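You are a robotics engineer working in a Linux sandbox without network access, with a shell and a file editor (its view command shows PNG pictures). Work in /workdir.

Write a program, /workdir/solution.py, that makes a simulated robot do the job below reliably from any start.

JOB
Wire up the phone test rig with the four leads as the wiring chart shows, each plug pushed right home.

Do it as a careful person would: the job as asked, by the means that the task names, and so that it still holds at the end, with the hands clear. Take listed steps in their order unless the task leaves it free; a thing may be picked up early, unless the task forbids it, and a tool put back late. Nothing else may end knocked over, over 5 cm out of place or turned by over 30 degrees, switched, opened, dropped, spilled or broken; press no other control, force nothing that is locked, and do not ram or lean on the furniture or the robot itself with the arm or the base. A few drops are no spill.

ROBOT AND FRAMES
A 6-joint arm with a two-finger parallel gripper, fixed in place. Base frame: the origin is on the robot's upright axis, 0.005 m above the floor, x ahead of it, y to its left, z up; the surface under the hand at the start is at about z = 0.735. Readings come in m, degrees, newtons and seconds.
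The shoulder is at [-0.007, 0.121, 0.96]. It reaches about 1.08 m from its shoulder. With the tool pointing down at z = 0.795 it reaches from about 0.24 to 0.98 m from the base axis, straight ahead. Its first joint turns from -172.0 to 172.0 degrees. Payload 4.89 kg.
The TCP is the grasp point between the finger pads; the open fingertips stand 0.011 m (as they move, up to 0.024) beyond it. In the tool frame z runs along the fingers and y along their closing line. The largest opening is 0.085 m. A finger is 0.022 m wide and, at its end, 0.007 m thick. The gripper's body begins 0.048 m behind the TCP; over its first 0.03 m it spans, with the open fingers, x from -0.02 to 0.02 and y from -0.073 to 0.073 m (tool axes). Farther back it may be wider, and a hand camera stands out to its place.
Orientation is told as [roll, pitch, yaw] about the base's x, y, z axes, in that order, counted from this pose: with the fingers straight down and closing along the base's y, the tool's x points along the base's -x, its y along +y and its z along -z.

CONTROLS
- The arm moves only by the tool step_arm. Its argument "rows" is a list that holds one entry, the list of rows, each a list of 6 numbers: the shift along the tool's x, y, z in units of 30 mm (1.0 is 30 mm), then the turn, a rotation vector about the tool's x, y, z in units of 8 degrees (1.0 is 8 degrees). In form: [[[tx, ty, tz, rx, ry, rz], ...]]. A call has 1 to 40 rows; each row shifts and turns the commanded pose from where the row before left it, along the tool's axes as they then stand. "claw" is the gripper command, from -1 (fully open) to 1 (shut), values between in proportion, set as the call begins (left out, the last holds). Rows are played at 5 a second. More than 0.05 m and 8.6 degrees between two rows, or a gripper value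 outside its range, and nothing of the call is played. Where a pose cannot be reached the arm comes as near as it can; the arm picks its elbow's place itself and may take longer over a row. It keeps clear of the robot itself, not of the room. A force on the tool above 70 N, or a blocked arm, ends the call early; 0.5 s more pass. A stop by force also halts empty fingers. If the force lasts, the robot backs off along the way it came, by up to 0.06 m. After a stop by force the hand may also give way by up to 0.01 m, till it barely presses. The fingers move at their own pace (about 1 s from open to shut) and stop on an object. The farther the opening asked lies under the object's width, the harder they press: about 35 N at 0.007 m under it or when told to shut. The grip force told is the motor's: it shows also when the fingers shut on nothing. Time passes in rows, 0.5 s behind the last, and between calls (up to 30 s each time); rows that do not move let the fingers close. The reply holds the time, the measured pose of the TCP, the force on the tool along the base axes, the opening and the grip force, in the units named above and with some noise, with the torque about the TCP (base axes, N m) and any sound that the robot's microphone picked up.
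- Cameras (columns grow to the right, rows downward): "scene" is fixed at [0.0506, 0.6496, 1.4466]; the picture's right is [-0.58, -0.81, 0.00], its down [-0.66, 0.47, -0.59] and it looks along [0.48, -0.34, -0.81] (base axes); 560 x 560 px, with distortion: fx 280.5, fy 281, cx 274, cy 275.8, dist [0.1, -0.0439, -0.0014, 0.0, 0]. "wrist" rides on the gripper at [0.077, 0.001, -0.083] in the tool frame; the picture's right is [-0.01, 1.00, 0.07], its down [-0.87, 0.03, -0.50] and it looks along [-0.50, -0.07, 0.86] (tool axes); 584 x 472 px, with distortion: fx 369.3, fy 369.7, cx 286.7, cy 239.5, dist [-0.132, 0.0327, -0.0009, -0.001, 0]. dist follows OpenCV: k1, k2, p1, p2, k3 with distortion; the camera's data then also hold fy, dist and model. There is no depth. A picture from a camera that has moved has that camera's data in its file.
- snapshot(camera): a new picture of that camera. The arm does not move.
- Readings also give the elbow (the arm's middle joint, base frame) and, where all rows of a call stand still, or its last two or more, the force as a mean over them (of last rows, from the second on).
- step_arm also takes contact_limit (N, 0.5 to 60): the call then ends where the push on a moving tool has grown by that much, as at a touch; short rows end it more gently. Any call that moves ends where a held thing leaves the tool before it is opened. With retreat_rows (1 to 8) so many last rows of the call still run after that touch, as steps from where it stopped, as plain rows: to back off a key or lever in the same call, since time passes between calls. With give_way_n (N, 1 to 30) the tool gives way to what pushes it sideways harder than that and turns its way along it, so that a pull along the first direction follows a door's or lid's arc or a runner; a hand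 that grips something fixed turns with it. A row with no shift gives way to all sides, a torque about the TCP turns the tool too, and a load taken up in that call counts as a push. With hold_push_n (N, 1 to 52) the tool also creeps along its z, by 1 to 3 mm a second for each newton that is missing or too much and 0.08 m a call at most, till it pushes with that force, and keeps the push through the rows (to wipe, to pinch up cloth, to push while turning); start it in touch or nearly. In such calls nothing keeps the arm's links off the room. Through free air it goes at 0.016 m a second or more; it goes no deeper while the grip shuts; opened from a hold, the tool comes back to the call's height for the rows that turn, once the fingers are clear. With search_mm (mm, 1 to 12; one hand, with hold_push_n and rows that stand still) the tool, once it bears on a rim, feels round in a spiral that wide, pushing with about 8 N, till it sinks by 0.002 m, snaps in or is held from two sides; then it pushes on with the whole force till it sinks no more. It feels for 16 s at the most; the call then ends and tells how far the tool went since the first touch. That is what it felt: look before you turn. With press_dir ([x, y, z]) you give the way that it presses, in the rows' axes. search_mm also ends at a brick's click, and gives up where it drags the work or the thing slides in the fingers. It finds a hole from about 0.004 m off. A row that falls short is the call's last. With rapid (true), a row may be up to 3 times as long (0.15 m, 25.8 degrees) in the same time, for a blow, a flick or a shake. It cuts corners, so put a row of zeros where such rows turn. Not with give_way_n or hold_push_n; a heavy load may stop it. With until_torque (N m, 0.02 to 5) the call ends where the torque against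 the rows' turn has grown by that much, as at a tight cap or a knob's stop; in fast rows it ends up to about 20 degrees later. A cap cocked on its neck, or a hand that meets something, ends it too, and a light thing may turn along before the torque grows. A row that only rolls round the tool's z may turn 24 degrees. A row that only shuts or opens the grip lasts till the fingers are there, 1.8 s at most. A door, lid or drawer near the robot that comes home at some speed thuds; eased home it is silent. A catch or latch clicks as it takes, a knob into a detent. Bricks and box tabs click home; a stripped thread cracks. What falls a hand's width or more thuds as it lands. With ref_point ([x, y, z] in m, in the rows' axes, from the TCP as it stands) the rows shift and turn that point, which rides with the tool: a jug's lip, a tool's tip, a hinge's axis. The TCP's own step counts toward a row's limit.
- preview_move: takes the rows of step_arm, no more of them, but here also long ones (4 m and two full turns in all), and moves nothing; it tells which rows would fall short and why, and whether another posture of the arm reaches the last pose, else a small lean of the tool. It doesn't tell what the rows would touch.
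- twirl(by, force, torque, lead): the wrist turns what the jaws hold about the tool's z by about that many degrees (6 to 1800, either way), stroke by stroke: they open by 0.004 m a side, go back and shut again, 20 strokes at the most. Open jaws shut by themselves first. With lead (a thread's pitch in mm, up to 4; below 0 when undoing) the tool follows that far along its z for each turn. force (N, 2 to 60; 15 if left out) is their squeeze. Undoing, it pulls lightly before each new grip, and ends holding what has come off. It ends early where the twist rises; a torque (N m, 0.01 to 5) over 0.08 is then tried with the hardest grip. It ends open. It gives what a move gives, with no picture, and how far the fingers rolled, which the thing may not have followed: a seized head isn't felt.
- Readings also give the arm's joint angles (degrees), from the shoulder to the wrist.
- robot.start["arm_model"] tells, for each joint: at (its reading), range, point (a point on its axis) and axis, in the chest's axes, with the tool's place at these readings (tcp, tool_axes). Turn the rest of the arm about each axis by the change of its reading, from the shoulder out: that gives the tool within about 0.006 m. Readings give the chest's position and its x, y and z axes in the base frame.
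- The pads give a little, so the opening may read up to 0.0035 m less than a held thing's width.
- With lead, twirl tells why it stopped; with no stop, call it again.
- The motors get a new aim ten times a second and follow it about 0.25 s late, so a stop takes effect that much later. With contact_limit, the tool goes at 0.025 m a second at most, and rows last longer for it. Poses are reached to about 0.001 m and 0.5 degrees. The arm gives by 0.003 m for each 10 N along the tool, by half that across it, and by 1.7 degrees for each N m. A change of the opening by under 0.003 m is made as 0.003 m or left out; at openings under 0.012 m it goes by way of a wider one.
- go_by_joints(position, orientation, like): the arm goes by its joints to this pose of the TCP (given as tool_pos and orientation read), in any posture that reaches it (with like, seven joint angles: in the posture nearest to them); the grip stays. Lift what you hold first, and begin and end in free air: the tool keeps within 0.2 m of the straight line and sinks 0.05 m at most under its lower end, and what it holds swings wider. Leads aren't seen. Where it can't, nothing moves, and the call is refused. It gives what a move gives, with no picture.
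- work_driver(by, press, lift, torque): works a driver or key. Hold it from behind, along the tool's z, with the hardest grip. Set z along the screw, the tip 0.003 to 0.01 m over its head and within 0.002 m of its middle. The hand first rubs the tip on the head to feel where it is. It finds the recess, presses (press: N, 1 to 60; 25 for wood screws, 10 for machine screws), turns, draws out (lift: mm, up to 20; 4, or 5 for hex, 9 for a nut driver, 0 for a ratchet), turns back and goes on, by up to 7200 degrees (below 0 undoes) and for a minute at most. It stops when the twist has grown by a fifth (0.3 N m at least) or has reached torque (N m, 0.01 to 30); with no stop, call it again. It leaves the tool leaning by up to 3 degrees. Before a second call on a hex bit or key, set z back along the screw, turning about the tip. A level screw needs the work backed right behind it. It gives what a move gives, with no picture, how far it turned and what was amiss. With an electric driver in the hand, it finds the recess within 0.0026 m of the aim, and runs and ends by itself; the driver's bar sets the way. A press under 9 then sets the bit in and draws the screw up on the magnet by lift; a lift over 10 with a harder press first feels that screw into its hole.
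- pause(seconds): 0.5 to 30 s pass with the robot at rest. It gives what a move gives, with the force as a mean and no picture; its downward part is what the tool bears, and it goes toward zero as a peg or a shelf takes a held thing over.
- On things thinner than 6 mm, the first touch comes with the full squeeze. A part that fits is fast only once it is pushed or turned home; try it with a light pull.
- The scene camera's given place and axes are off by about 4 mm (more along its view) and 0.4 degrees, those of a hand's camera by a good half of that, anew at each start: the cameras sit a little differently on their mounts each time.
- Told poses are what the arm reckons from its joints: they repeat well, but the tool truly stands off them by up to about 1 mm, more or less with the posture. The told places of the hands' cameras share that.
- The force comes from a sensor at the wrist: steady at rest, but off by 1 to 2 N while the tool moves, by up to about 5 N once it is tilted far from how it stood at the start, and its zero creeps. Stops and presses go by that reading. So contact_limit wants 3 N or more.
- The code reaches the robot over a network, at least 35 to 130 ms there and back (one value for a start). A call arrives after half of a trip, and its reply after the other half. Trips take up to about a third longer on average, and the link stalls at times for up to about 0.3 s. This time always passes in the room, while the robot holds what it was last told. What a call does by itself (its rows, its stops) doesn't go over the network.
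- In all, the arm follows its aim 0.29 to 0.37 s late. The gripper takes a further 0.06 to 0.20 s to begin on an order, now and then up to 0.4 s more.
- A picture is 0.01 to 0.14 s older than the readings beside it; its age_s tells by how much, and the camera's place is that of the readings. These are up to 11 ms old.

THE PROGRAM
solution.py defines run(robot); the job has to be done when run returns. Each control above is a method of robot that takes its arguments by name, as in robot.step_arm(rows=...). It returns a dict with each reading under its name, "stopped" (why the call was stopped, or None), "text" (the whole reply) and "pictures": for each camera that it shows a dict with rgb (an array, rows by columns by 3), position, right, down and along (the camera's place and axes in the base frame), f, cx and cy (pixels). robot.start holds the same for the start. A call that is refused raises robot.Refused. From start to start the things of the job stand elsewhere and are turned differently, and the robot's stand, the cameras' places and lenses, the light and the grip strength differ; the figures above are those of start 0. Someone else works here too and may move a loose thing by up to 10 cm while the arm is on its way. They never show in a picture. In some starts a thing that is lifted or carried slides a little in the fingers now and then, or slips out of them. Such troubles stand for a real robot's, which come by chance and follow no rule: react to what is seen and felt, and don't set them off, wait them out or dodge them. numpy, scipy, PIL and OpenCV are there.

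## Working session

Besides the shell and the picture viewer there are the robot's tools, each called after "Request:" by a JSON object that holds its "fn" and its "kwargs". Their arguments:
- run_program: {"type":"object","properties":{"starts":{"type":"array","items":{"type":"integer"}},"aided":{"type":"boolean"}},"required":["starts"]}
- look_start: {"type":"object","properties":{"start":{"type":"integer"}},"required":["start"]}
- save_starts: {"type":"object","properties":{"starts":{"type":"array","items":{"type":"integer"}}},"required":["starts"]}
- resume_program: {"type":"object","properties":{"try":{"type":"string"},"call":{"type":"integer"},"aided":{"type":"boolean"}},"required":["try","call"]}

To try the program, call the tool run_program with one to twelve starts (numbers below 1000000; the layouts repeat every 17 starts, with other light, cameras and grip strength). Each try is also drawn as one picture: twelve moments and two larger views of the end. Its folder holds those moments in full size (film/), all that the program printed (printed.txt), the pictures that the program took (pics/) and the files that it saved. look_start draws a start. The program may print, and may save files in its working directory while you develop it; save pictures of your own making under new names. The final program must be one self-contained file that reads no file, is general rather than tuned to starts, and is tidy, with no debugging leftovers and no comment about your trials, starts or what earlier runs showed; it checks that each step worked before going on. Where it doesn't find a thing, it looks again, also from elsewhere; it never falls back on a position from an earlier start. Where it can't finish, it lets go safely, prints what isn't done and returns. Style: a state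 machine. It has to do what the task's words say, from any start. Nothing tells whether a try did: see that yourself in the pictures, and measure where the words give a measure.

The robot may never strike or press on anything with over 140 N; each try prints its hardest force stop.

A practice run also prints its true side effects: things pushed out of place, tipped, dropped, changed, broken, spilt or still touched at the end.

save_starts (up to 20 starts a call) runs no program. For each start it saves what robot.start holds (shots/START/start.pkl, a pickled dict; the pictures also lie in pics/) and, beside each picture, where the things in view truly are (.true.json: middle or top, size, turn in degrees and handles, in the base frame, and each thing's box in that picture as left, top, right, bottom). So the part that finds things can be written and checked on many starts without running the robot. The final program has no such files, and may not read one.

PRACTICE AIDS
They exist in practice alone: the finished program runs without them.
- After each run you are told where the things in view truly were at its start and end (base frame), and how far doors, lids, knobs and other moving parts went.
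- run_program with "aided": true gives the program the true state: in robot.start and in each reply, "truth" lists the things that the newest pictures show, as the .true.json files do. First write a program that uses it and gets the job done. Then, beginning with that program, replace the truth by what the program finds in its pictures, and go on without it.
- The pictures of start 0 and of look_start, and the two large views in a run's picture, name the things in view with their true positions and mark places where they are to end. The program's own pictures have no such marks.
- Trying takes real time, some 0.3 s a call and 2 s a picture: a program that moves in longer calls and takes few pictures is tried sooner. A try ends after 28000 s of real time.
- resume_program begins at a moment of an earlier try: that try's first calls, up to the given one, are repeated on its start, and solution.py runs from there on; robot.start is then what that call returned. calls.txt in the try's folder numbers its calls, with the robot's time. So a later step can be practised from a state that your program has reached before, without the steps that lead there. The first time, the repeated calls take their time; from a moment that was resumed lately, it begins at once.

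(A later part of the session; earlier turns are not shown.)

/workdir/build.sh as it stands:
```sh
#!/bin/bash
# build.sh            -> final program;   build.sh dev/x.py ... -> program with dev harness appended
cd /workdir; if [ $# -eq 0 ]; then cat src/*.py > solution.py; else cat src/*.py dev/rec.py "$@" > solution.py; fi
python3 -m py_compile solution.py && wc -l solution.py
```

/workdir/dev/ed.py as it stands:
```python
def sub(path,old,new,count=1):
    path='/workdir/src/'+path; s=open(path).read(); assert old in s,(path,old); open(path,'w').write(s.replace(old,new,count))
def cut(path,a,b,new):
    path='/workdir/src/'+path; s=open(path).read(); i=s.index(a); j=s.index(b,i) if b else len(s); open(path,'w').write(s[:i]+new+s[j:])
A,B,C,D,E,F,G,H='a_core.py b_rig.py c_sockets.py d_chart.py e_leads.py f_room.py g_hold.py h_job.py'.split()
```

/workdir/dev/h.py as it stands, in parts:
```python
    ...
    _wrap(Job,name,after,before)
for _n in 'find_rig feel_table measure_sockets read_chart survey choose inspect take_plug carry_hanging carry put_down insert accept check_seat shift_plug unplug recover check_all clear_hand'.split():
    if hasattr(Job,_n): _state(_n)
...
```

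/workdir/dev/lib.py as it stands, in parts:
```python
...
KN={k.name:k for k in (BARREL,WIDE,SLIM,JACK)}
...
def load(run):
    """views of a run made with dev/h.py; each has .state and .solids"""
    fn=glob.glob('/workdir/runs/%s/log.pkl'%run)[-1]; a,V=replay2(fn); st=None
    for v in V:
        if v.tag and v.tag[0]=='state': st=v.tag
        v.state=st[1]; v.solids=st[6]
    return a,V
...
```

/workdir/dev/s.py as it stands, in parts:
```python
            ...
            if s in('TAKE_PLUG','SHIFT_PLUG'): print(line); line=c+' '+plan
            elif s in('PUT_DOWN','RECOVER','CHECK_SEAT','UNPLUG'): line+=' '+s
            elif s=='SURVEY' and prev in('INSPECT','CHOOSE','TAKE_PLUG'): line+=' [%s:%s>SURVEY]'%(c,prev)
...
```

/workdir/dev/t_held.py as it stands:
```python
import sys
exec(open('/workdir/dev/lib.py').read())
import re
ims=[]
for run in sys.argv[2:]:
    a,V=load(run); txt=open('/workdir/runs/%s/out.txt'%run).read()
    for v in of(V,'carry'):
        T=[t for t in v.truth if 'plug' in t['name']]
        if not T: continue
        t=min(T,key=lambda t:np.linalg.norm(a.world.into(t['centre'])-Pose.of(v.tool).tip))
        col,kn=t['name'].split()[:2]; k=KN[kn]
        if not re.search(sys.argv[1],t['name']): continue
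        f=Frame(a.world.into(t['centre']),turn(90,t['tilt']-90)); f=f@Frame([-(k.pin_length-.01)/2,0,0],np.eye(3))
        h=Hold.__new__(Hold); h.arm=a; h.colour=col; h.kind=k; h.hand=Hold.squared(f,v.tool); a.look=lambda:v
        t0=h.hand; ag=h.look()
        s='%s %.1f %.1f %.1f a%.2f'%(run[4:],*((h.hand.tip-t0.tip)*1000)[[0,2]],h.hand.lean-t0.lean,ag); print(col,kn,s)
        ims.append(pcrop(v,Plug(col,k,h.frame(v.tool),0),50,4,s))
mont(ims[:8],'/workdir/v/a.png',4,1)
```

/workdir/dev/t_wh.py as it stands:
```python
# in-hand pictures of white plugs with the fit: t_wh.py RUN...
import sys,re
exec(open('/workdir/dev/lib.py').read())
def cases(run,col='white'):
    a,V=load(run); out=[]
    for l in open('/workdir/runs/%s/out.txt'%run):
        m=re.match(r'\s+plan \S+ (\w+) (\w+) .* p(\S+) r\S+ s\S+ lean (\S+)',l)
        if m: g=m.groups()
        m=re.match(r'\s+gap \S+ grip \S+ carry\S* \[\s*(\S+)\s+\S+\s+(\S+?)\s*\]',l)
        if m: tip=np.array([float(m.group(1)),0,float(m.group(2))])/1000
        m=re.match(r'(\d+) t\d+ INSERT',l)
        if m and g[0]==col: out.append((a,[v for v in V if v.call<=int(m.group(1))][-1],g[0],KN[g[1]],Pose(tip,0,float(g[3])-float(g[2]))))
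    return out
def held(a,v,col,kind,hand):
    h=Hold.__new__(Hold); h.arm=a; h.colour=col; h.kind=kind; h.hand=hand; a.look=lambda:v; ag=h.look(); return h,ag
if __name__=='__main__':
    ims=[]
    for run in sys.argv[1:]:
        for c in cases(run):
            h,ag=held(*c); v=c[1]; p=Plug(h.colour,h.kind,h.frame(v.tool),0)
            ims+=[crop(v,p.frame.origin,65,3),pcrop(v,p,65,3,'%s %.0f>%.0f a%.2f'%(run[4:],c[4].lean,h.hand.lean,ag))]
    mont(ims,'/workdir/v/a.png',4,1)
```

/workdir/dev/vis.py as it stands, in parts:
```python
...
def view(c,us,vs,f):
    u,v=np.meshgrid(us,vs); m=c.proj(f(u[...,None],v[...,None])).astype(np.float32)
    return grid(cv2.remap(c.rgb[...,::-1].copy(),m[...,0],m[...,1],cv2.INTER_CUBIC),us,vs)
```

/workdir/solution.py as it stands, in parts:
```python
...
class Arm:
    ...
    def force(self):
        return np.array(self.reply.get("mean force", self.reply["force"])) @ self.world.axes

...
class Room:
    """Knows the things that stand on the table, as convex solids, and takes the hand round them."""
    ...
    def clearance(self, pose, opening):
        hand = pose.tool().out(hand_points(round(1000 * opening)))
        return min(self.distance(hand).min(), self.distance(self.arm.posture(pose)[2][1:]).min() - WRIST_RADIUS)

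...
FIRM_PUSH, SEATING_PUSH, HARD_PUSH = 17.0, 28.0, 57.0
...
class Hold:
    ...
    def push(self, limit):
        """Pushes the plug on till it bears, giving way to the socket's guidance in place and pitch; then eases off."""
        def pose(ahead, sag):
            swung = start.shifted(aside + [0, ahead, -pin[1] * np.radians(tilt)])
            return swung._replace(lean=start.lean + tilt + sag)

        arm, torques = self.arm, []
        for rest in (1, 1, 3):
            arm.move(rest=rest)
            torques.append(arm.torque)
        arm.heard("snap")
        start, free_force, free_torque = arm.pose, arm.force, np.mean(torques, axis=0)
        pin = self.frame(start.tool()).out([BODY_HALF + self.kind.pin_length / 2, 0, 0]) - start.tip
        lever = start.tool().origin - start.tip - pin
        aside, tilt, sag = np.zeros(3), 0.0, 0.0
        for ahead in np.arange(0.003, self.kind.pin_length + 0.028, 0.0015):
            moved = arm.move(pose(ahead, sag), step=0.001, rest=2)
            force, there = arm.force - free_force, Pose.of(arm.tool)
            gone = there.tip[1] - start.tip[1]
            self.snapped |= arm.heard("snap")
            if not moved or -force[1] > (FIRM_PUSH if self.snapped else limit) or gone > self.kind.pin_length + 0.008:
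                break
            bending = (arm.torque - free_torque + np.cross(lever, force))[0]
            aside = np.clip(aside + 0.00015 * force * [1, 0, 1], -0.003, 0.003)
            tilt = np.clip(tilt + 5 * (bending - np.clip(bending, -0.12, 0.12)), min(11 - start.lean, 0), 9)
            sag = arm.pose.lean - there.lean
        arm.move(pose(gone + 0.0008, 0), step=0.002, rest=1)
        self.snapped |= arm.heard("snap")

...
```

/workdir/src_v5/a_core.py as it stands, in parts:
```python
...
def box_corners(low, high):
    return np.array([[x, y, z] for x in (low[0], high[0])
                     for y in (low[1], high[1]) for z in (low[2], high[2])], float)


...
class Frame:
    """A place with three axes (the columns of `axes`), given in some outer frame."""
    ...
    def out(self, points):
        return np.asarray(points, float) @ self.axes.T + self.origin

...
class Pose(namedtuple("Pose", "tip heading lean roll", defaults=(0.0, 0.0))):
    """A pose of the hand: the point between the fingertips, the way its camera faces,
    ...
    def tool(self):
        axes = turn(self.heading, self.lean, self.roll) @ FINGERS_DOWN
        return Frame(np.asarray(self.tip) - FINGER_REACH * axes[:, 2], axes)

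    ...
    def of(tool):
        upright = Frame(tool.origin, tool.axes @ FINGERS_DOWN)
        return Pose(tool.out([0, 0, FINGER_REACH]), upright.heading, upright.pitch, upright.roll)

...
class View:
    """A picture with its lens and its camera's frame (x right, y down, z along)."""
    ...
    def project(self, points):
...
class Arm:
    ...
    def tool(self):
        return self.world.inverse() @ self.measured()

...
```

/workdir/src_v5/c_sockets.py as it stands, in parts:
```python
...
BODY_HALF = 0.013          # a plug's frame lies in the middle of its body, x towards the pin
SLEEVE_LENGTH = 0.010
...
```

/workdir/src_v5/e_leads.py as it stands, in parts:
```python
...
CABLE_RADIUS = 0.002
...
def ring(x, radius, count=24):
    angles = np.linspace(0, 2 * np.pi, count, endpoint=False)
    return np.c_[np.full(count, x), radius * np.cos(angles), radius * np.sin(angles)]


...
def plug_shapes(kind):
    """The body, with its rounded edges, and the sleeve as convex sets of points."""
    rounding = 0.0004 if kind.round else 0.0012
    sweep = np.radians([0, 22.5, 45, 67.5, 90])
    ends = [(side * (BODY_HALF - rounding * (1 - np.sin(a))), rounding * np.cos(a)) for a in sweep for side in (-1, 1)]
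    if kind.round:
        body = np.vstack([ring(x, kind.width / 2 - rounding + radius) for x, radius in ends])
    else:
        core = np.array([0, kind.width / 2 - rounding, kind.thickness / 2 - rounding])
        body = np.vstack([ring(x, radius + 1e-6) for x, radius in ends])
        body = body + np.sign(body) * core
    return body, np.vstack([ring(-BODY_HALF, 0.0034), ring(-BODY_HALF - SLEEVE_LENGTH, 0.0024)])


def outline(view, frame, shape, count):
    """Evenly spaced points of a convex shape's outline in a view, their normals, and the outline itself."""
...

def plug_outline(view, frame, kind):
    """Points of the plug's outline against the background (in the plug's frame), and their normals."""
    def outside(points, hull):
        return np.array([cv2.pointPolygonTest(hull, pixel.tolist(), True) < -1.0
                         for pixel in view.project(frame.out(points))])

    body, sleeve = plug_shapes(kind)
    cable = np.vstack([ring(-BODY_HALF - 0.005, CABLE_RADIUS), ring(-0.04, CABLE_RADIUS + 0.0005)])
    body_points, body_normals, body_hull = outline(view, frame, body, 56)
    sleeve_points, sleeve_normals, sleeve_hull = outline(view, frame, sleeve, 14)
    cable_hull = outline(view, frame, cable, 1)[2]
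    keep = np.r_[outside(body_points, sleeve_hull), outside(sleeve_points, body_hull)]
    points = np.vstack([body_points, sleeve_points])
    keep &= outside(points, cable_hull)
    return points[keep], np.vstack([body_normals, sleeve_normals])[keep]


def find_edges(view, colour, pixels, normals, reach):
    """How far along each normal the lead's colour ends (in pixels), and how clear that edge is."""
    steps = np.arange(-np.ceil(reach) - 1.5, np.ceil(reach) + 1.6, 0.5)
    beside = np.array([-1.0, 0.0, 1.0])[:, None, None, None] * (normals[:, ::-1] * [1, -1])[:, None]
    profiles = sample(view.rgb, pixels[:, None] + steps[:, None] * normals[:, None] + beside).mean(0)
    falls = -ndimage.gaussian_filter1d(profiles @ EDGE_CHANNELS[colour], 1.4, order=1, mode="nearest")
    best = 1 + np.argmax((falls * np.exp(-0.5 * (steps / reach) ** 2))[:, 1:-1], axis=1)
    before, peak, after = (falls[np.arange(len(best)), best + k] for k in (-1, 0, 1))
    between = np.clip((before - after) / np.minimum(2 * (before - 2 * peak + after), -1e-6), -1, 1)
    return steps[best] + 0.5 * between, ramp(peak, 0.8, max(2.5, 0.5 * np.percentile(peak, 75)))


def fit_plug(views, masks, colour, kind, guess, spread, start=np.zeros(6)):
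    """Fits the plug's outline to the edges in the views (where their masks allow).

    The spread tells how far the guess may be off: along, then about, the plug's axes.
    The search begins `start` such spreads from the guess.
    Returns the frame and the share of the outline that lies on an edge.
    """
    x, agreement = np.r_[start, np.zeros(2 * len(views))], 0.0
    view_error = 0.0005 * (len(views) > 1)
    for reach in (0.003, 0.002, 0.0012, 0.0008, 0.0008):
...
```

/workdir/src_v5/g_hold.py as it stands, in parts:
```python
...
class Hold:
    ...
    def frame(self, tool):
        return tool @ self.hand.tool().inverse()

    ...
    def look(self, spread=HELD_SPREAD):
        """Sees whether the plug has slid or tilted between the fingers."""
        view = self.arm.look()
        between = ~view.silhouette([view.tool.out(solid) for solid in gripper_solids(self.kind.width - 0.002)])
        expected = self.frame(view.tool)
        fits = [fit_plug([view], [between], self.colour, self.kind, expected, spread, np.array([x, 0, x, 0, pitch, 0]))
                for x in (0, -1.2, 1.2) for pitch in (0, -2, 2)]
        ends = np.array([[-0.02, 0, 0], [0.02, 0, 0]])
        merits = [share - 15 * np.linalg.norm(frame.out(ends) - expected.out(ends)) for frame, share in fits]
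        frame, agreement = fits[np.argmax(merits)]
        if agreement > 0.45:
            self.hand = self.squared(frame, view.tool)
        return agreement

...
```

```bash
cd /workdir && grep -n "with_pin" src/*.py | head -3; cat > dev/t_wh2.py <<'EOF'
import sys
args=sys.argv[1:]; __name__='x'
exec(open('/workdir/dev/t_wh.py').read())
import os
if not os.path.exists('/tmp/wh.pkl'):
    C=[]
    for run in args:
        for a,v,col,kind,hand in cases(run):
            T=[t for t in v.truth if 'white' in t['name'] and kind.name in t['name']]
            tl=Pose.of(v.tool).lean-(T[0]['tilt']-90) if T else None
            C.append((run,dict(v.__dict__,told=None,frame=(v.frame.origin,v.frame.axes),tool=(v.tool.origin,v.tool.axes),tag=None),kind.name,tuple(hand),tl))
    pickle.dump(C,open('/tmp/wh.pkl','wb'))
class A_: pass
E=[]
for run,d,kn,hand,tl in pickle.load(open('/tmp/wh.pkl','rb')):
    v=View.__new__(View); v.__dict__.update(d); v.frame=Frame(*d['frame']); v.tool=Frame(*d['tool']); o=[]
    for dl in (-2,2):
        h,ag=held(A_(),v,'white',KN[kn],Pose(*hand)._replace(lean=hand[2]+dl)); o.append('%.0f/%.2f'%(h.hand.lean,ag))
    print(run[1:].replace('_start','/'),kn[0],'%.0f'%hand[2],'T%.0f'%tl if tl else '',*o,end=' | ')
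EOF
python3 dev/t_wh2.py $(ls runs | grep -E '^024_')
```

```text
24/200 s 14  14/0.86 14/0.86 | 24/200 w 16  14/0.93 14/0.93 | 24/201 s 14  11/0.88 11/0.88 | 24/201 w 14  13/0.92 14/0.92 | 24/202 w 15  14/0.92 14/0.92 | 24/202 s 15  9/0.70 10/0.69 | 24/203 w 14  14/0.92 14/0.92 | 24/203 s 14  14/0.82 14/0.82 | 24/204 w 15  13/0.93 13/0.93 | 24/204 s 15  15/0.72 16/0.67 | 24/205 w 14  14/0.85 14/0.84 | 24/205 s 14  9/0.72 10/0.68 | 24/206 w 15  14/0.91 14/0.91 | 24/206 s 14  9/0.67 13/0.62 | 24/207 s 14  11/0.75 11/0.74 | 24/207 w 14  15/0.89 15/0.89 | 24/208 w 15  7/0.91 8/0.90 | 24/208 s 15  12/0.66 13/0.64 | 24/25 s 14  11/0.78 11/0.77 | 24/25 w 15  14/0.93 14/0.93 | 24/29 w 16  14/0.92 14/0.92 | 24/29 s 15  14/0.90 14/0.89 | 24/31 s 14  13/0.75 13/0.76 | 24/31 w 1  -0/0.53 0/0.49 | 24/31 w 0  -4/0.58 -3/0.57 | 24/31 w 15  14/0.88 14/0.85 | 
```

```bash
cd /workdir && python3 - <<'EOF'
exec(open('dev/ed.py').read())
sub(E,'''    """The body, with its rounded edges, and the sleeve as convex sets of points."""''','''    """The body, with its rounded edges, the sleeve and the pin as convex sets of points."""''')
sub(E,'''    return body, np.vstack([ring(-BODY_HALF, 0.0034), ring(-BODY_HALF - SLEEVE_LENGTH, 0.0024)])
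''','''    sleeve = np.vstack([ring(-BODY_HALF, 0.0034), ring(-BODY_HALF - SLEEVE_LENGTH, 0.0024)])
    pin = box_corners((0, -0.5, -0.5), (1, 0.5, 0.5)) * [kind.pin_length, kind.pin_width, kind.pin_thickness]
    return body, sleeve, pin + [BODY_HALF, 0, 0]
''')
cut(E,'def plug_outline','def find_edges','''def plug_outline(view, frame, kind, with_pin):
    """Points of the plug's outline against the background (in the plug's frame), and their normals."""
    cable = np.vstack([ring(-BODY_HALF - 0.005, CABLE_RADIUS), ring(-0.04, CABLE_RADIUS + 0.0005)])
    counts = (0, 56, 14, 16) if with_pin else (0, 56, 14)
    parts = [outline(view, frame, shape, count) for shape, count in zip((cable, *plug_shapes(kind)), counts)]
    kept = []
    for points, normals, own in parts:
        for point, normal, pixel in zip(points, normals, view.project(frame.out(points)).tolist()):
            if all(cv2.pointPolygonTest(hull, pixel, True) < -1.0 for _, _, hull in parts if hull is not own):
                kept.append((point, normal))
    return np.array(kept).reshape(-1, 2, 3) if False else (np.array([k[0] for k in kept]).reshape(-1, 3), np.array([k[1] for k in kept]).reshape(-1, 2))


''')
sub(E,'''                kept.append((point, normal))
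    return np.array(kept).reshape(-1, 2, 3) if False else (np.array([k[0] for k in kept]).reshape(-1, 3), np.array([k[1] for k in kept]).reshape(-1, 2))
''','''                kept.append([*point, *normal])
    return np.hsplit(np.reshape(kept, (-1, 5)), [3])
''')
sub(E,'spread, start=np.zeros(6)):\n    """Fits the plug','spread, start=np.zeros(6), with_pin=False):\n    """Fits the plug')
sub(E,'plug_outline(view, frame, kind)\n','plug_outline(view, frame, kind, with_pin)\n')
sub(G,'''        fits = [fit_plug([view], [between], self.colour, self.kind, expected, spread, np.array([x, 0, x, 0, pitch, 0]))
                for x''','''        fits = [fit_plug([view], [between], self.colour, self.kind, expected, spread, np.array([x, 0, x, 0, pitch, 0]),
                         with_pin=self.colour == "white")      # there the metal is as bright as the body
                for x''')
EOF
python3 dev/t_wh2.py; python3 dev/t_held.py white $(ls runs | grep -E '^023_') | awk '{printf "%s %s %s %s %s | ",$2,$4,$5,$6,$7}'
```

```text
24/200 s 14  15/0.82 15/0.82 | 24/200 w 16  16/0.75 16/0.75 | 24/201 s 14  12/0.84 12/0.83 | 24/201 w 14  16/0.81 16/0.81 | 24/202 w 15  16/0.79 16/0.79 | 24/202 s 15  15/0.82 15/0.81 | 24/203 w 14  16/0.80 16/0.80 | 24/203 s 14  15/0.86 15/0.86 | 24/204 w 15  16/0.80 16/0.81 | 24/204 s 15  19/0.66 19/0.66 | 24/205 w 14  16/0.78 16/0.78 | 24/205 s 14  15/0.85 15/0.85 | 24/206 w 15  16/0.82 16/0.82 | 24/206 s 14  14/0.82 14/0.81 | 24/207 s 14  15/0.87 15/0.87 | 24/207 w 14  16/0.85 16/0.85 | 24/208 w 15  8/0.91 9/0.86 | 24/208 s 15  15/0.78 15/0.77 | 24/25 s 14  12/0.82 12/0.89 | 24/25 w 15  16/0.85 16/0.85 | 24/29 w 16  16/0.79 16/0.79 | 24/29 s 15  16/0.83 16/0.80 | 24/31 s 14  15/0.78 15/0.77 | 24/31 w 1  2/0.50 2/0.50 | 24/31 w 0  -0/0.47 -0/0.47 | 24/31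 w 15  16/0.81 16/0.81 | wide 2.8 1.0 4.9 a0.71 | slim 1.1 0.4 1.7 a0.61 | wide 0.1 -0.2 3.3 a0.51 | slim -0.0 -0.1 0.5 a0.57 | wide 1.2 0.2 0.4 a0.75 | wide 1.8 0.7 -1.1 a0.64 | slim 1.0 0.3 1.6 a0.54 | slim 1.4 0.4 2.2 a0.77 | wide 1.2 0.3 2.6 a0.69 | wide 1.5 0.3 3.3 a0.59 | slim 0.9 0.1 1.5 a0.61 | wide 1.0 0.1 2.1 a0.59 | slim 0.9 0.1 1.0 a0.57 | wide 0.1 -0.3 3.6 a0.48 | slim 0.2 -0.1 2.3 a0.60 | slim -0.8 -0.3 2.1 a0.74 | wide -0.4 -0.4 2.7 a0.70 | wide 3.1 1.2 2.9 a0.61 | slim 2.1 0.8 -2.0 a0.60 | slim 0.3 0.0 2.3 a0.77 | wide 0.0 0.0 0.0 a0.29 | slim 1.0 0.4 -0.5 a0.56 | wide 1.3 0.2 0.1 a0.61 | slim 1.1 0.4 -1.6 a0.56 | wide 1.4 0.5 -1.1 a0.50 | slim -0.0 -0.2 0.9 a0.64 | 
```

```bash
cd /workdir && cat > /tmp/t.py <<'EOF'
__name__='x'
exec(open('/workdir/dev/t_wh.py').read())
class A_: pass
orig=plug_shapes
for dl in (0,-0.0006,-0.0012,-0.0018):
    def plug_shapes(kind):
        b,s,p=orig(kind); p=p.copy(); p[p[:,0]>BODY_HALF+.001,0]+=dl; return b,s,p
    R={'wide':[],'slim':[]}
    for run,d,kn,hand,tl in pickle.load(open('/tmp/wh.pkl','rb')):
        if hand[2]<5: continue
        v=View.__new__(View); v.__dict__.update(d); v.frame=Frame(*d['frame']); v.tool=Frame(*d['tool'])
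        h,ag=held(A_(),v,'white',KN[kn],Pose(*hand)); R[kn].append((h.hand.lean,ag,*(h.hand.tip-hand[0])[[0,2]]*1000))
    for k in R: print(dl,k,np.median(R[k],0).round(2),np.array(R[k])[:,0].round())
EOF
python3 /tmp/t.py
```

```text
0 wide [15.89  0.81  0.12 -0.3 ] [16. 16. 16. 16. 16. 16. 16. 16.  9. 16. 16. 16.]
0 slim [14.86  0.82  0.13 -0.14] [15. 12. 15. 15. 19. 15. 14. 15. 15. 12. 16. 15.]
-0.0006 wide [15.11  0.86  0.01 -0.25] [15. 15. 15. 15. 15. 15. 15. 16.  8. 15. 16. 15.]
-0.0006 slim [14.    0.87 -0.02 -0.13] [14. 11. 14. 14. 18. 14. 14. 14. 15. 11. 15. 14.]
-0.0012 wide [14.29  0.9  -0.22 -0.15] [14. 14. 15. 14. 14. 15. 14. 15.  7. 14. 15. 14.]
-0.0012 slim [13.11  0.84 -0.2  -0.04] [13. 10. 13. 13. 17. 13. 13. 14. 14. 10. 14. 13.]
-0.0018 wide [13.44  0.89 -0.37 -0.03] [13. 13. 14. 13. 13. 14. 13. 14.  6. 13. 14. 14.]
-0.0018 slim [12.34  0.79 -0.09 -0.06] [16.  9. 12. 15. 17. 12. 12. 13. 14.  9. 15. 12.]
```

```bash
cd /workdir && python3 - <<'EOF'
exec(open('dev/ed.py').read())
sub(E,'''    pin = box_corners((0, -0.5, -0.5), (1, 0.5, 0.5)) * [kind.pin_length, kind.pin_width, kind.pin_thickness]
''','''    pin = box_corners((0, -0.5, -0.5), (0.89, 0.5, 0.5)) * [kind.pin_length, kind.pin_width, kind.pin_thickness]
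''')
sub(E,'the sleeve and the pin as convex','the sleeve and the pin up to its chamfer, as convex')
sub(G,'''            if not moved or -force[1] > (FIRM_PUSH if self.snapped else limit) or gone > self.kind.pin_length + 0.008:
                break
''','''            slid_through = gone > self.kind.pin_length + 0.008 or boxes.clearance(there, arm.gap) < -0.001
            if not moved or slid_through or -force[1] > (FIRM_PUSH if self.snapped else limit):
                break
''')
sub(G,'arm, torques = self.arm, []','arm, boxes, torques = self.arm, Room(self.arm), []')
EOF
sed -i 's/put_down insert/put_down tip_over insert/' dev/h.py; sed -i "s/'PUT_DOWN','RECOVER'/'PUT_DOWN','TIP_OVER','RECOVER'/" dev/s.py; sed -i 's/j.landing(Pose(\(.*\)),places)/j.landing([Pose(\1)],places)/' dev/t_shift.py
python3 dev/t_shift.py 24/25:317 && python3 -m pyflakes solution.py 2>/dev/null | head; ./build.sh dev/h.py
```

```text
2104 solution.py
```

Request:
{"fn": "run_program", "kwargs": {"starts": [340,341,342,343,344,345,346,348,351,353,355,356]}}

```text
start 340: the program ran to its end; ended at 1343 s after 694 calls; force stops 0; side effects: none; picture: runs/027_start340/film.png
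truly, at the start (base frame, m): black lead middle [0.346, 0.567, 0.741]; black barrel plug middle [0.397, 0.666, 0.742], turned -24.0 degrees; black barrel plug middle [0.373, 0.651, 0.741], turned -1.0 degrees; orange lead middle [0.392, 0.572, 0.738]; orange wide plug middle [0.466, 0.65, 0.741], turned -68.0 degrees; orange slim plug middle [0.481, 0.611, 0.74], turned -68.0 degrees; white lead middle [0.923, 0.099, 0.738]; white slim plug middle [1.031, 0.166, 0.74], turned -37.0 degrees; green lead middle [0.887, 0.202, 0.738]; green jack plug middle [0.933, 0.302, 0.74], turned -65.0 degrees; green jack plug middle [1.002, 0.223, 0.74], turned -74.0 degrees
truly, at the end (base frame, m): black lead middle [0.456, 0.421, 0.757]; black barrel plug middle [0.544, 0.465, 0.775], turned -46.0 degrees; black barrel plug middle [0.495, 0.514, 0.775], turned -45.0 degrees; orange lead middle [0.561, 0.31, 0.755]; orange wide plug middle [0.596, 0.411, 0.775], turned -46.0 degrees; orange slim plug middle [0.632, 0.373, 0.775], turned -45.0 degrees; white lead middle [0.622, 0.243, 0.755]; white wide plug middle [0.664, 0.342, 0.775], turned -46.0 degrees; white slim plug middle [0.72, 0.284, 0.775], turned -46.0 degrees; green lead middle [0.704, 0.161, 0.757]; green jack plug middle [0.741, 0.267, 0.775], turned -45.0 degrees; green jack plug middle [0.79, 0.218, 0.775], turned -46.0 degrees
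left [] tries [4, 2, 5, 2] cpu 86

start 341: the program ran to its end; ended at 933 s after 521 calls; force stops 0; side effects: none; picture: runs/027_start341/film.png
truly, at the start (base frame, m): black lead middle [0.333, 0.703, 0.734]; orange lead middle [0.268, 0.465, 0.734]; orange wide plug middle [0.274, 0.589, 0.737], turned -13.0 degrees; orange slim plug middle [0.379, 0.495, 0.736], turned -55.0 degrees; white lead middle [0.883, 0.148, 0.734]; white wide plug middle [0.868, 0.253, 0.737], turned -3.0 degrees; white slim plug middle [0.91, 0.249, 0.736], turned -3.0 degrees; green lead middle [0.736, 0.135, 0.734]; green jack plug middle [0.821, 0.203, 0.736], turned -59.0 degrees; green jack plug middle [0.825, 0.186, 0.736], turned -47.0 degrees
truly, at the end (base frame, m): black lead middle [0.361, 0.436, 0.754]; black barrel plug middle [0.402, 0.533, 0.772], turned -40.0 degrees; black barrel plug middle [0.455, 0.488, 0.771], turned -41.0 degrees; orange lead middle [0.468, 0.344, 0.753]; orange wide plug middle [0.513, 0.439, 0.771], turned -41.0 degrees; orange slim plug middle [0.551, 0.404, 0.771], turned -41.0 degrees; white lead middle [0.553, 0.273, 0.752]; white wide plug middle [0.586, 0.376, 0.771], turned -41.0 degrees; white slim plug middle [0.646, 0.323, 0.771], turned -41.0 degrees; green lead middle [0.63, 0.206, 0.753]; green jack plug middle [0.669, 0.308, 0.772], turned -40.0 degrees; green jack plug middle [0.721, 0.263, 0.771], turned -40.0 degrees
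left [] tries [2, 2, 3, 3] cpu 41

start 342: the program ran to its end; ended at 1048 s after 532 calls; force stops 0; side effects: none; picture: runs/027_start342/film.png
truly, at the start (base frame, m): black lead middle [0.525, 0.553, 0.74]; black barrel plug middle [0.587, 0.63, 0.743], turned -60.0 degrees; black barrel plug middle [0.611, 0.616, 0.743], turned -56.0 degrees; orange lead middle [0.68, 0.505, 0.742]; orange wide plug middle [0.736, 0.512, 0.743], turned -28.0 degrees; orange slim plug middle [0.752, 0.455, 0.742], turned -60.0 degrees; white lead middle [0.983, -0.09, 0.739]; white wide plug middle [0.97, 0.006, 0.743], turned -14.0 degrees; white slim plug middle [1.027, 0.015, 0.742], turned -13.0 degrees; green lead middle [0.94, -0.015, 0.741]; green jack plug middle [0.993, 0.067, 0.742], turned -33.0 degrees; green jack plug middle [0.979, 0.089, 0.742], turned -12.0 degrees
truly, at the end (base frame, m): black lead middle [0.521, 0.318, 0.759]; black barrel plug middle [0.572, 0.415, 0.778], turned -52.0 degrees; black barrel plug middle [0.614, 0.361, 0.777], turned -52.0 degrees; orange lead middle [0.588, 0.269, 0.758]; orange wide plug middle [0.661, 0.3, 0.777], turned -52.0 degrees; orange slim plug middle [0.692, 0.259, 0.777], turned -52.0 degrees; white lead middle [0.688, 0.115, 0.761]; white wide plug middle [0.72, 0.225, 0.777], turned -52.0 degrees; white slim plug middle [0.769, 0.16, 0.777], turned -52.0 degrees; green lead middle [0.73, 0.055, 0.759]; green jack plug middle [0.831, 0.087, 0.777], turned -52.0 degrees; green jack plug middle [0.788, 0.141, 0.777], turned -52.0 degrees
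left [] tries [2, 8, 4, 2] cpu 65

start 343: the program ran to its end; ended at 927 s after 514 calls; force stops 0; side effects: none; picture: runs/027_start343/film.png
truly, at the start (base frame, m): black lead middle [0.157, 0.67, 0.744]; black barrel plug middle [0.196, 0.769, 0.747], turned -39.0 degrees; black barrel plug middle [0.222, 0.749, 0.747], turned -24.0 degrees; orange lead middle [0.253, 0.687, 0.744]; orange wide plug middle [0.293, 0.785, 0.747], turned -39.0 degrees; orange slim plug middle [0.348, 0.74, 0.746], turned -52.0 degrees; white lead middle [0.778, 0.221, 0.744]; white wide plug middle [0.791, 0.342, 0.747], turned -33.0 degrees; white slim plug middle [0.88, 0.261, 0.746], turned -22.0 degrees; green lead middle [0.684, 0.161, 0.744]; green jack plug middle [0.668, 0.265, 0.746], turned 14.0 degrees; green jack plug middle [0.682, 0.264, 0.746], turned 23.0 degrees
truly, at the end (base frame, m): black lead middle [0.312, 0.501, 0.763]; black barrel plug middle [0.352, 0.602, 0.781], turned -42.0 degrees; black barrel plug middle [0.403, 0.555, 0.782], turned -42.0 degrees; orange lead middle [0.412, 0.414, 0.762]; orange wide plug middle [0.46, 0.505, 0.781], turned -42.0 degrees; orange slim plug middle [0.498, 0.469, 0.781], turned -42.0 degrees; white lead middle [0.492, 0.342, 0.762]; white wide plug middle [0.532, 0.441, 0.781], turned -42.0 degrees; white slim plug middle [0.591, 0.386, 0.781], turned -42.0 degrees; green lead middle [0.563, 0.278, 0.764]; green jack plug middle [0.614, 0.37, 0.781], turned -42.0 degrees; green jack plug middle [0.665, 0.324, 0.781], turned -42.0 degrees
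left [] tries [2, 2, 3, 3] cpu 47

start 344: the program ran to its end; ended at 1217 s after 663 calls; force stops 0; side effects: none; picture: runs/027_start344/film.png
truly, at the start (base frame, m): black lead middle [0.139, 0.527, 0.74]; black barrel plug middle [0.176, 0.626, 0.743], turned -36.0 degrees; black barrel plug middle [0.195, 0.611, 0.743], turned -18.0 degrees; orange lead middle [0.483, 0.522, 0.741]; orange wide plug middle [0.465, 0.573, 0.742], turned -100.0 degrees; orange slim plug middle [0.532, 0.619, 0.741], turned -33.0 degrees; white lead middle [0.765, 0.176, 0.739]; white wide plug middle [0.871, 0.201, 0.742], turned -98.0 degrees; white slim plug middle [0.857, 0.18, 0.741], turned -65.0 degrees; green lead middle [0.654, -0.024, 0.739]; green jack plug middle [0.612, 0.076, 0.742], turned 8.0 degrees; green jack plug middle [0.671, 0.085, 0.742], turned 17.0 degrees
truly, at the end (base frame, m): black lead middle [0.263, 0.402, 0.76]; black barrel plug middle [0.31, 0.499, 0.778], turned -46.0 degrees; black barrel plug middle [0.358, 0.449, 0.777], turned -46.0 degrees; orange lead middle [0.397, 0.291, 0.759]; orange wide plug middle [0.411, 0.395, 0.777], turned -46.0 degrees; orange slim plug middle [0.446, 0.356, 0.777], turned -46.0 degrees; white lead middle [0.444, 0.236, 0.761]; white wide plug middle [0.478, 0.326, 0.777], turned -46.0 degrees; white slim plug middle [0.533, 0.267, 0.777], turned -46.0 degrees; green lead middle [0.5, 0.158, 0.76]; green jack plug middle [0.555, 0.25, 0.777], turned -46.0 degrees; green jack plug middle [0.603, 0.201, 0.777], turned -46.0 degrees
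left [] tries [3, 2, 7, 2] cpu 56

start 345: the program ran to its end; ended at 1262 s after 647 calls; force stops 0; side effects: none; picture: runs/027_start345/film.png
truly, at the start (base frame, m): black lead middle [0.417, 0.576, 0.737]; black barrel plug middle [0.446, 0.682, 0.74], turned -31.0 degrees; black barrel plug middle [0.5, 0.643, 0.74], turned -36.0 degrees; orange lead middle [0.554, 0.569, 0.738]; orange wide plug middle [0.599, 0.596, 0.739], turned -11.0 degrees; orange slim plug middle [0.64, 0.587, 0.738], turned -11.0 degrees; white lead middle [0.758, -0.081, 0.737]; white wide plug middle [0.786, 0.019, 0.739], turned -38.0 degrees; white slim plug middle [0.833, -0.005, 0.738], turned -32.0 degrees; green lead middle [0.845, 0.193, 0.776]
truly, at the end (base frame, m): black lead middle [0.426, 0.355, 0.756]; black barrel plug middle [0.478, 0.448, 0.774], turned -49.0 degrees; black barrel plug middle [0.523, 0.396, 0.774], turned -49.0 degrees; orange lead middle [0.504, 0.313, 0.756]; orange wide plug middle [0.573, 0.339, 0.774], turned -49.0 degrees; orange slim plug middle [0.607, 0.299, 0.774], turned -48.0 degrees; white lead middle [0.588, 0.169, 0.756]; white wide plug middle [0.637, 0.266, 0.774], turned -49.0 degrees; white slim plug middle [0.688, 0.205, 0.774], turned -51.0 degrees; green lead middle [0.707, 0.109, 0.764]; green jack plug middle [0.709, 0.187, 0.774], turned -49.0 degrees; green jack plug middle [0.754, 0.134, 0.774], turned -48.0 degrees
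left [] tries [2, 3, 2, 10] cpu 51

start 346: the program ran to its end; ended at 1006 s after 535 calls; force stops 0; side effects: none; picture: runs/027_start346/film.png
truly, at the start (base frame, m): black lead middle [0.227, 0.548, 0.735]; black barrel plug middle [0.271, 0.649, 0.738], turned -33.0 degrees; black barrel plug middle [0.314, 0.606, 0.738], turned -37.0 degrees; orange lead middle [0.329, 0.518, 0.735]; orange wide plug middle [0.371, 0.616, 0.738], turned -38.0 degrees; orange slim plug middle [0.405, 0.588, 0.737], turned -45.0 degrees; white lead middle [0.782, 0.149, 0.736]; white wide plug middle [0.853, 0.233, 0.738], turned -52.0 degrees; white slim plug middle [0.87, 0.192, 0.737], turned -44.0 degrees; green lead middle [0.856, 0.174, 0.735]; green jack plug middle [0.916, 0.264, 0.737], turned -46.0 degrees; green jack plug middle [0.946, 0.234, 0.737], turned -46.0 degrees; cotton bud pot middle [0.332, 0.822, 0.78], turned 75.0 degrees
truly, at the end (base frame, m): black lead middle [0.405, 0.413, 0.755]; black barrel plug middle [0.452, 0.509, 0.773], turned -45.0 degrees; black barrel plug middle [0.501, 0.46, 0.773], turned -45.0 degrees; orange lead middle [0.509, 0.311, 0.754]; orange wide plug middle [0.555, 0.407, 0.772], turned -45.0 degrees; orange slim plug middle [0.591, 0.369, 0.772], turned -44.0 degrees; white lead middle [0.581, 0.24, 0.754]; white wide plug middle [0.623, 0.339, 0.773], turned -45.0 degrees; white slim plug middle [0.68, 0.281, 0.772], turned -45.0 degrees; green lead middle [0.652, 0.168, 0.755]; green jack plug middle [0.702, 0.265, 0.772], turned -45.0 degrees; green jack plug middle [0.75, 0.216, 0.773], turned -45.0 degrees
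left [] tries [2, 2, 4, 2] cpu 45

start 348: the program ran to its end; ended at 1032 s after 571 calls; force stops 0; side effects: none; picture: runs/027_start348/film.png
truly, at the start (base frame, m): black lead middle [0.219, 0.617, 0.745]; orange lead middle [0.183, 0.507, 0.744]; white lead middle [0.751, 0.128, 0.744]; white wide plug middle [0.777, 0.231, 0.747], turned -26.0 degrees; white slim plug middle [0.814, 0.211, 0.746], turned -26.0 degrees; green lead middle [0.641, 0.074, 0.744]; green jack plug middle [0.609, 0.176, 0.746], turned 1.0 degrees; green jack plug middle [0.681, 0.178, 0.746], turned -30.0 degrees
truly, at the end (base frame, m): black lead middle [0.287, 0.395, 0.764]; black barrel plug middle [0.372, 0.444, 0.781], turned -43.0 degrees; black barrel plug middle [0.321, 0.49, 0.781], turned -43.0 degrees; orange lead middle [0.379, 0.299, 0.763]; orange wide plug middle [0.427, 0.392, 0.781], turned -43.0 degrees; orange slim plug middle [0.465, 0.356, 0.781], turned -43.0 degrees; white lead middle [0.463, 0.223, 0.762]; white wide plug middle [0.498, 0.327, 0.781], turned -43.0 degrees; white slim plug middle [0.556, 0.271, 0.781], turned -43.0 degrees; green lead middle [0.538, 0.154, 0.761]; green jack plug middle [0.579, 0.255, 0.781], turned -43.0 degrees; green jack plug middle [0.629, 0.208, 0.782], turned -43.0 degrees
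left [] tries [3, 3, 3, 2] cpu 42

start 351: the program ran to its end; ended at 943 s after 500 calls; force stops 0; side effects: none; picture: runs/027_start351/film.png
truly, at the start (base frame, m): black lead middle [0.482, 0.526, 0.743]; orange lead middle [0.415, 0.248, 0.742]; orange wide plug middle [0.467, 0.342, 0.745], turned -42.0 degrees; orange slim plug middle [0.525, 0.273, 0.744], turned -68.0 degrees; white lead middle [0.867, -0.009, 0.744]; white wide plug middle [0.934, 0.032, 0.746], turned -51.0 degrees; white slim plug middle [0.97, -0.012, 0.744], turned -131.0 degrees; green lead middle [0.802, -0.081, 0.743]; green jack plug middle [0.822, 0.026, 0.745], turned -26.0 degrees; green jack plug middle [0.884, -0.004, 0.745], turned -36.0 degrees
truly, at the end (base frame, m): black lead middle [0.462, 0.29, 0.763]; black barrel plug middle [0.518, 0.382, 0.78], turned -51.0 degrees; black barrel plug middle [0.561, 0.329, 0.78], turned -52.0 degrees; orange lead middle [0.546, 0.186, 0.762]; orange wide plug middle [0.609, 0.269, 0.78], turned -52.0 degrees; orange slim plug middle [0.64, 0.228, 0.779], turned -52.0 degrees; white lead middle [0.619, 0.109, 0.76]; white wide plug middle [0.668, 0.194, 0.78], turned -51.0 degrees; white slim plug middle [0.718, 0.13, 0.78], turned -52.0 degrees; green lead middle [0.68, 0.018, 0.761]; green jack plug middle [0.737, 0.11, 0.78], turned -51.0 degrees; green jack plug middle [0.78, 0.057, 0.78], turned -51.0 degrees
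left [] tries [2, 2, 2, 4] cpu 49

start 353: the program ran to its end; ended at 943 s after 485 calls; force stops 0; side effects: none; picture: runs/027_start353/film.png
truly, at the start (base frame, m): black lead middle [0.409, 0.64, 0.736]; black barrel plug middle [0.457, 0.719, 0.739], turned -21.0 degrees; black barrel plug middle [0.496, 0.704, 0.739], turned -21.0 degrees; orange lead middle [0.269, 0.498, 0.735]; orange wide plug middle [0.291, 0.611, 0.738], turned -20.0 degrees; orange slim plug middle [0.359, 0.552, 0.737], turned -35.0 degrees; white lead middle [0.864, 0.136, 0.735]; white wide plug middle [0.843, 0.231, 0.738], turned -40.0 degrees; white slim plug middle [0.961, 0.218, 0.737], turned -41.0 degrees; green lead middle [0.848, 0.321, 0.736]; green jack plug middle [0.878, 0.426, 0.738], turned 10.0 degrees; green jack plug middle [0.869, 0.397, 0.741], turned -48.0 degrees
truly, at the end (base frame, m): black lead middle [0.339, 0.473, 0.754]; black barrel plug middle [0.401, 0.543, 0.773], turned -46.0 degrees; black barrel plug middle [0.449, 0.493, 0.773], turned -46.0 degrees; orange lead middle [0.447, 0.35, 0.754]; orange wide plug middle [0.502, 0.439, 0.772], turned -46.0 degrees; orange slim plug middle [0.537, 0.4, 0.772], turned -45.0 degrees; white lead middle [0.53, 0.268, 0.755]; white wide plug middle [0.569, 0.37, 0.773], turned -46.0 degrees; white slim plug middle [0.625, 0.311, 0.773], turned -46.0 degrees; green lead middle [0.593, 0.214, 0.76]; green jack plug middle [0.694, 0.245, 0.773], turned -46.0 degrees; green jack plug middle [0.646, 0.295, 0.773], turned -46.0 degrees
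left [] tries [3, 2, 2, 2] cpu 55

start 355: the program ran to its end; ended at 939 s after 461 calls; force stops 0; side effects: none; picture: runs/027_start355/film.png
truly, at the start (base frame, m): black lead middle [0.229, 0.629, 0.741]; black barrel plug middle [0.255, 0.732, 0.744], turned -11.0 degrees; black barrel plug middle [0.302, 0.705, 0.744], turned -34.0 degrees; orange lead middle [0.466, 0.607, 0.752]; orange wide plug middle [0.398, 0.686, 0.743], turned 2.0 degrees; orange slim plug middle [0.441, 0.683, 0.742], turned -2.0 degrees; white lead middle [0.873, 0.087, 0.737]; white wide plug middle [0.798, 0.161, 0.743], turned 25.0 degrees; white slim plug middle [0.888, 0.205, 0.742], turned 3.0 degrees; green lead middle [0.757, 0.244, 0.74]; green jack plug middle [0.837, 0.322, 0.743], turned -70.0 degrees; green jack plug middle [0.833, 0.302, 0.743], turned -59.0 degrees
truly, at the end (base frame, m): black lead middle [0.31, 0.406, 0.761]; black barrel plug middle [0.349, 0.503, 0.778], turned -39.0 degrees; black barrel plug middle [0.402, 0.46, 0.778], turned -39.0 degrees; orange lead middle [0.454, 0.306, 0.765]; orange wide plug middle [0.462, 0.412, 0.778], turned -39.0 degrees; orange slim plug middle [0.501, 0.378, 0.778], turned -39.0 degrees; white lead middle [0.504, 0.249, 0.76]; white wide plug middle [0.536, 0.352, 0.778], turned -39.0 degrees; white slim plug middle [0.598, 0.3, 0.778], turned -39.0 degrees; green lead middle [0.598, 0.176, 0.759]; green jack plug middle [0.621, 0.286, 0.778], turned -39.0 degrees; green jack plug middle [0.675, 0.242, 0.778], turned -39.0 degrees
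left [] tries [2, 3, 2, 3] cpu 71

start 356: the program ran to its end; ended at 1015 s after 520 calls; force stops 0; side effects: none; picture: runs/027_start356/film.png
truly, at the start (base frame, m): black lead middle [0.438, 0.57, 0.747]; black barrel plug middle [0.424, 0.678, 0.75], turned -1.0 degrees; black barrel plug middle [0.499, 0.661, 0.75], turned -19.0 degrees; orange lead middle [0.503, 0.521, 0.747]; orange wide plug middle [0.547, 0.587, 0.75], turned -40.0 degrees; orange slim plug middle [0.571, 0.614, 0.749], turned -7.0 degrees; white lead middle [0.801, -0.02, 0.748]; white wide plug middle [0.902, -0.025, 0.75], turned -93.0 degrees; white slim plug middle [0.899, 0.003, 0.749], turned -86.0 degrees; green lead middle [0.893, 0.128, 0.747]; green jack plug middle [0.991, 0.141, 0.749], turned -91.0 degrees
truly, at the end (base frame, m): black lead middle [0.459, 0.352, 0.767]; black barrel plug middle [0.516, 0.441, 0.785], turned -50.0 degrees; black barrel plug middle [0.56, 0.388, 0.784], turned -51.0 degrees; orange lead middle [0.535, 0.265, 0.765]; orange wide plug middle [0.607, 0.329, 0.784], turned -51.0 degrees; orange slim plug middle [0.639, 0.288, 0.784], turned -51.0 degrees; white lead middle [0.647, 0.141, 0.773]; white wide plug middle [0.668, 0.254, 0.784], turned -50.0 degrees; white slim plug middle [0.718, 0.191, 0.784], turned -51.0 degrees; green lead middle [0.697, 0.067, 0.765]; green jack plug middle [0.738, 0.172, 0.784], turned -51.0 degrees; green jack plug middle [0.782, 0.118, 0.784], turned -51.0 degrees
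left [] tries [2, 3, 2, 5] cpu 77
```

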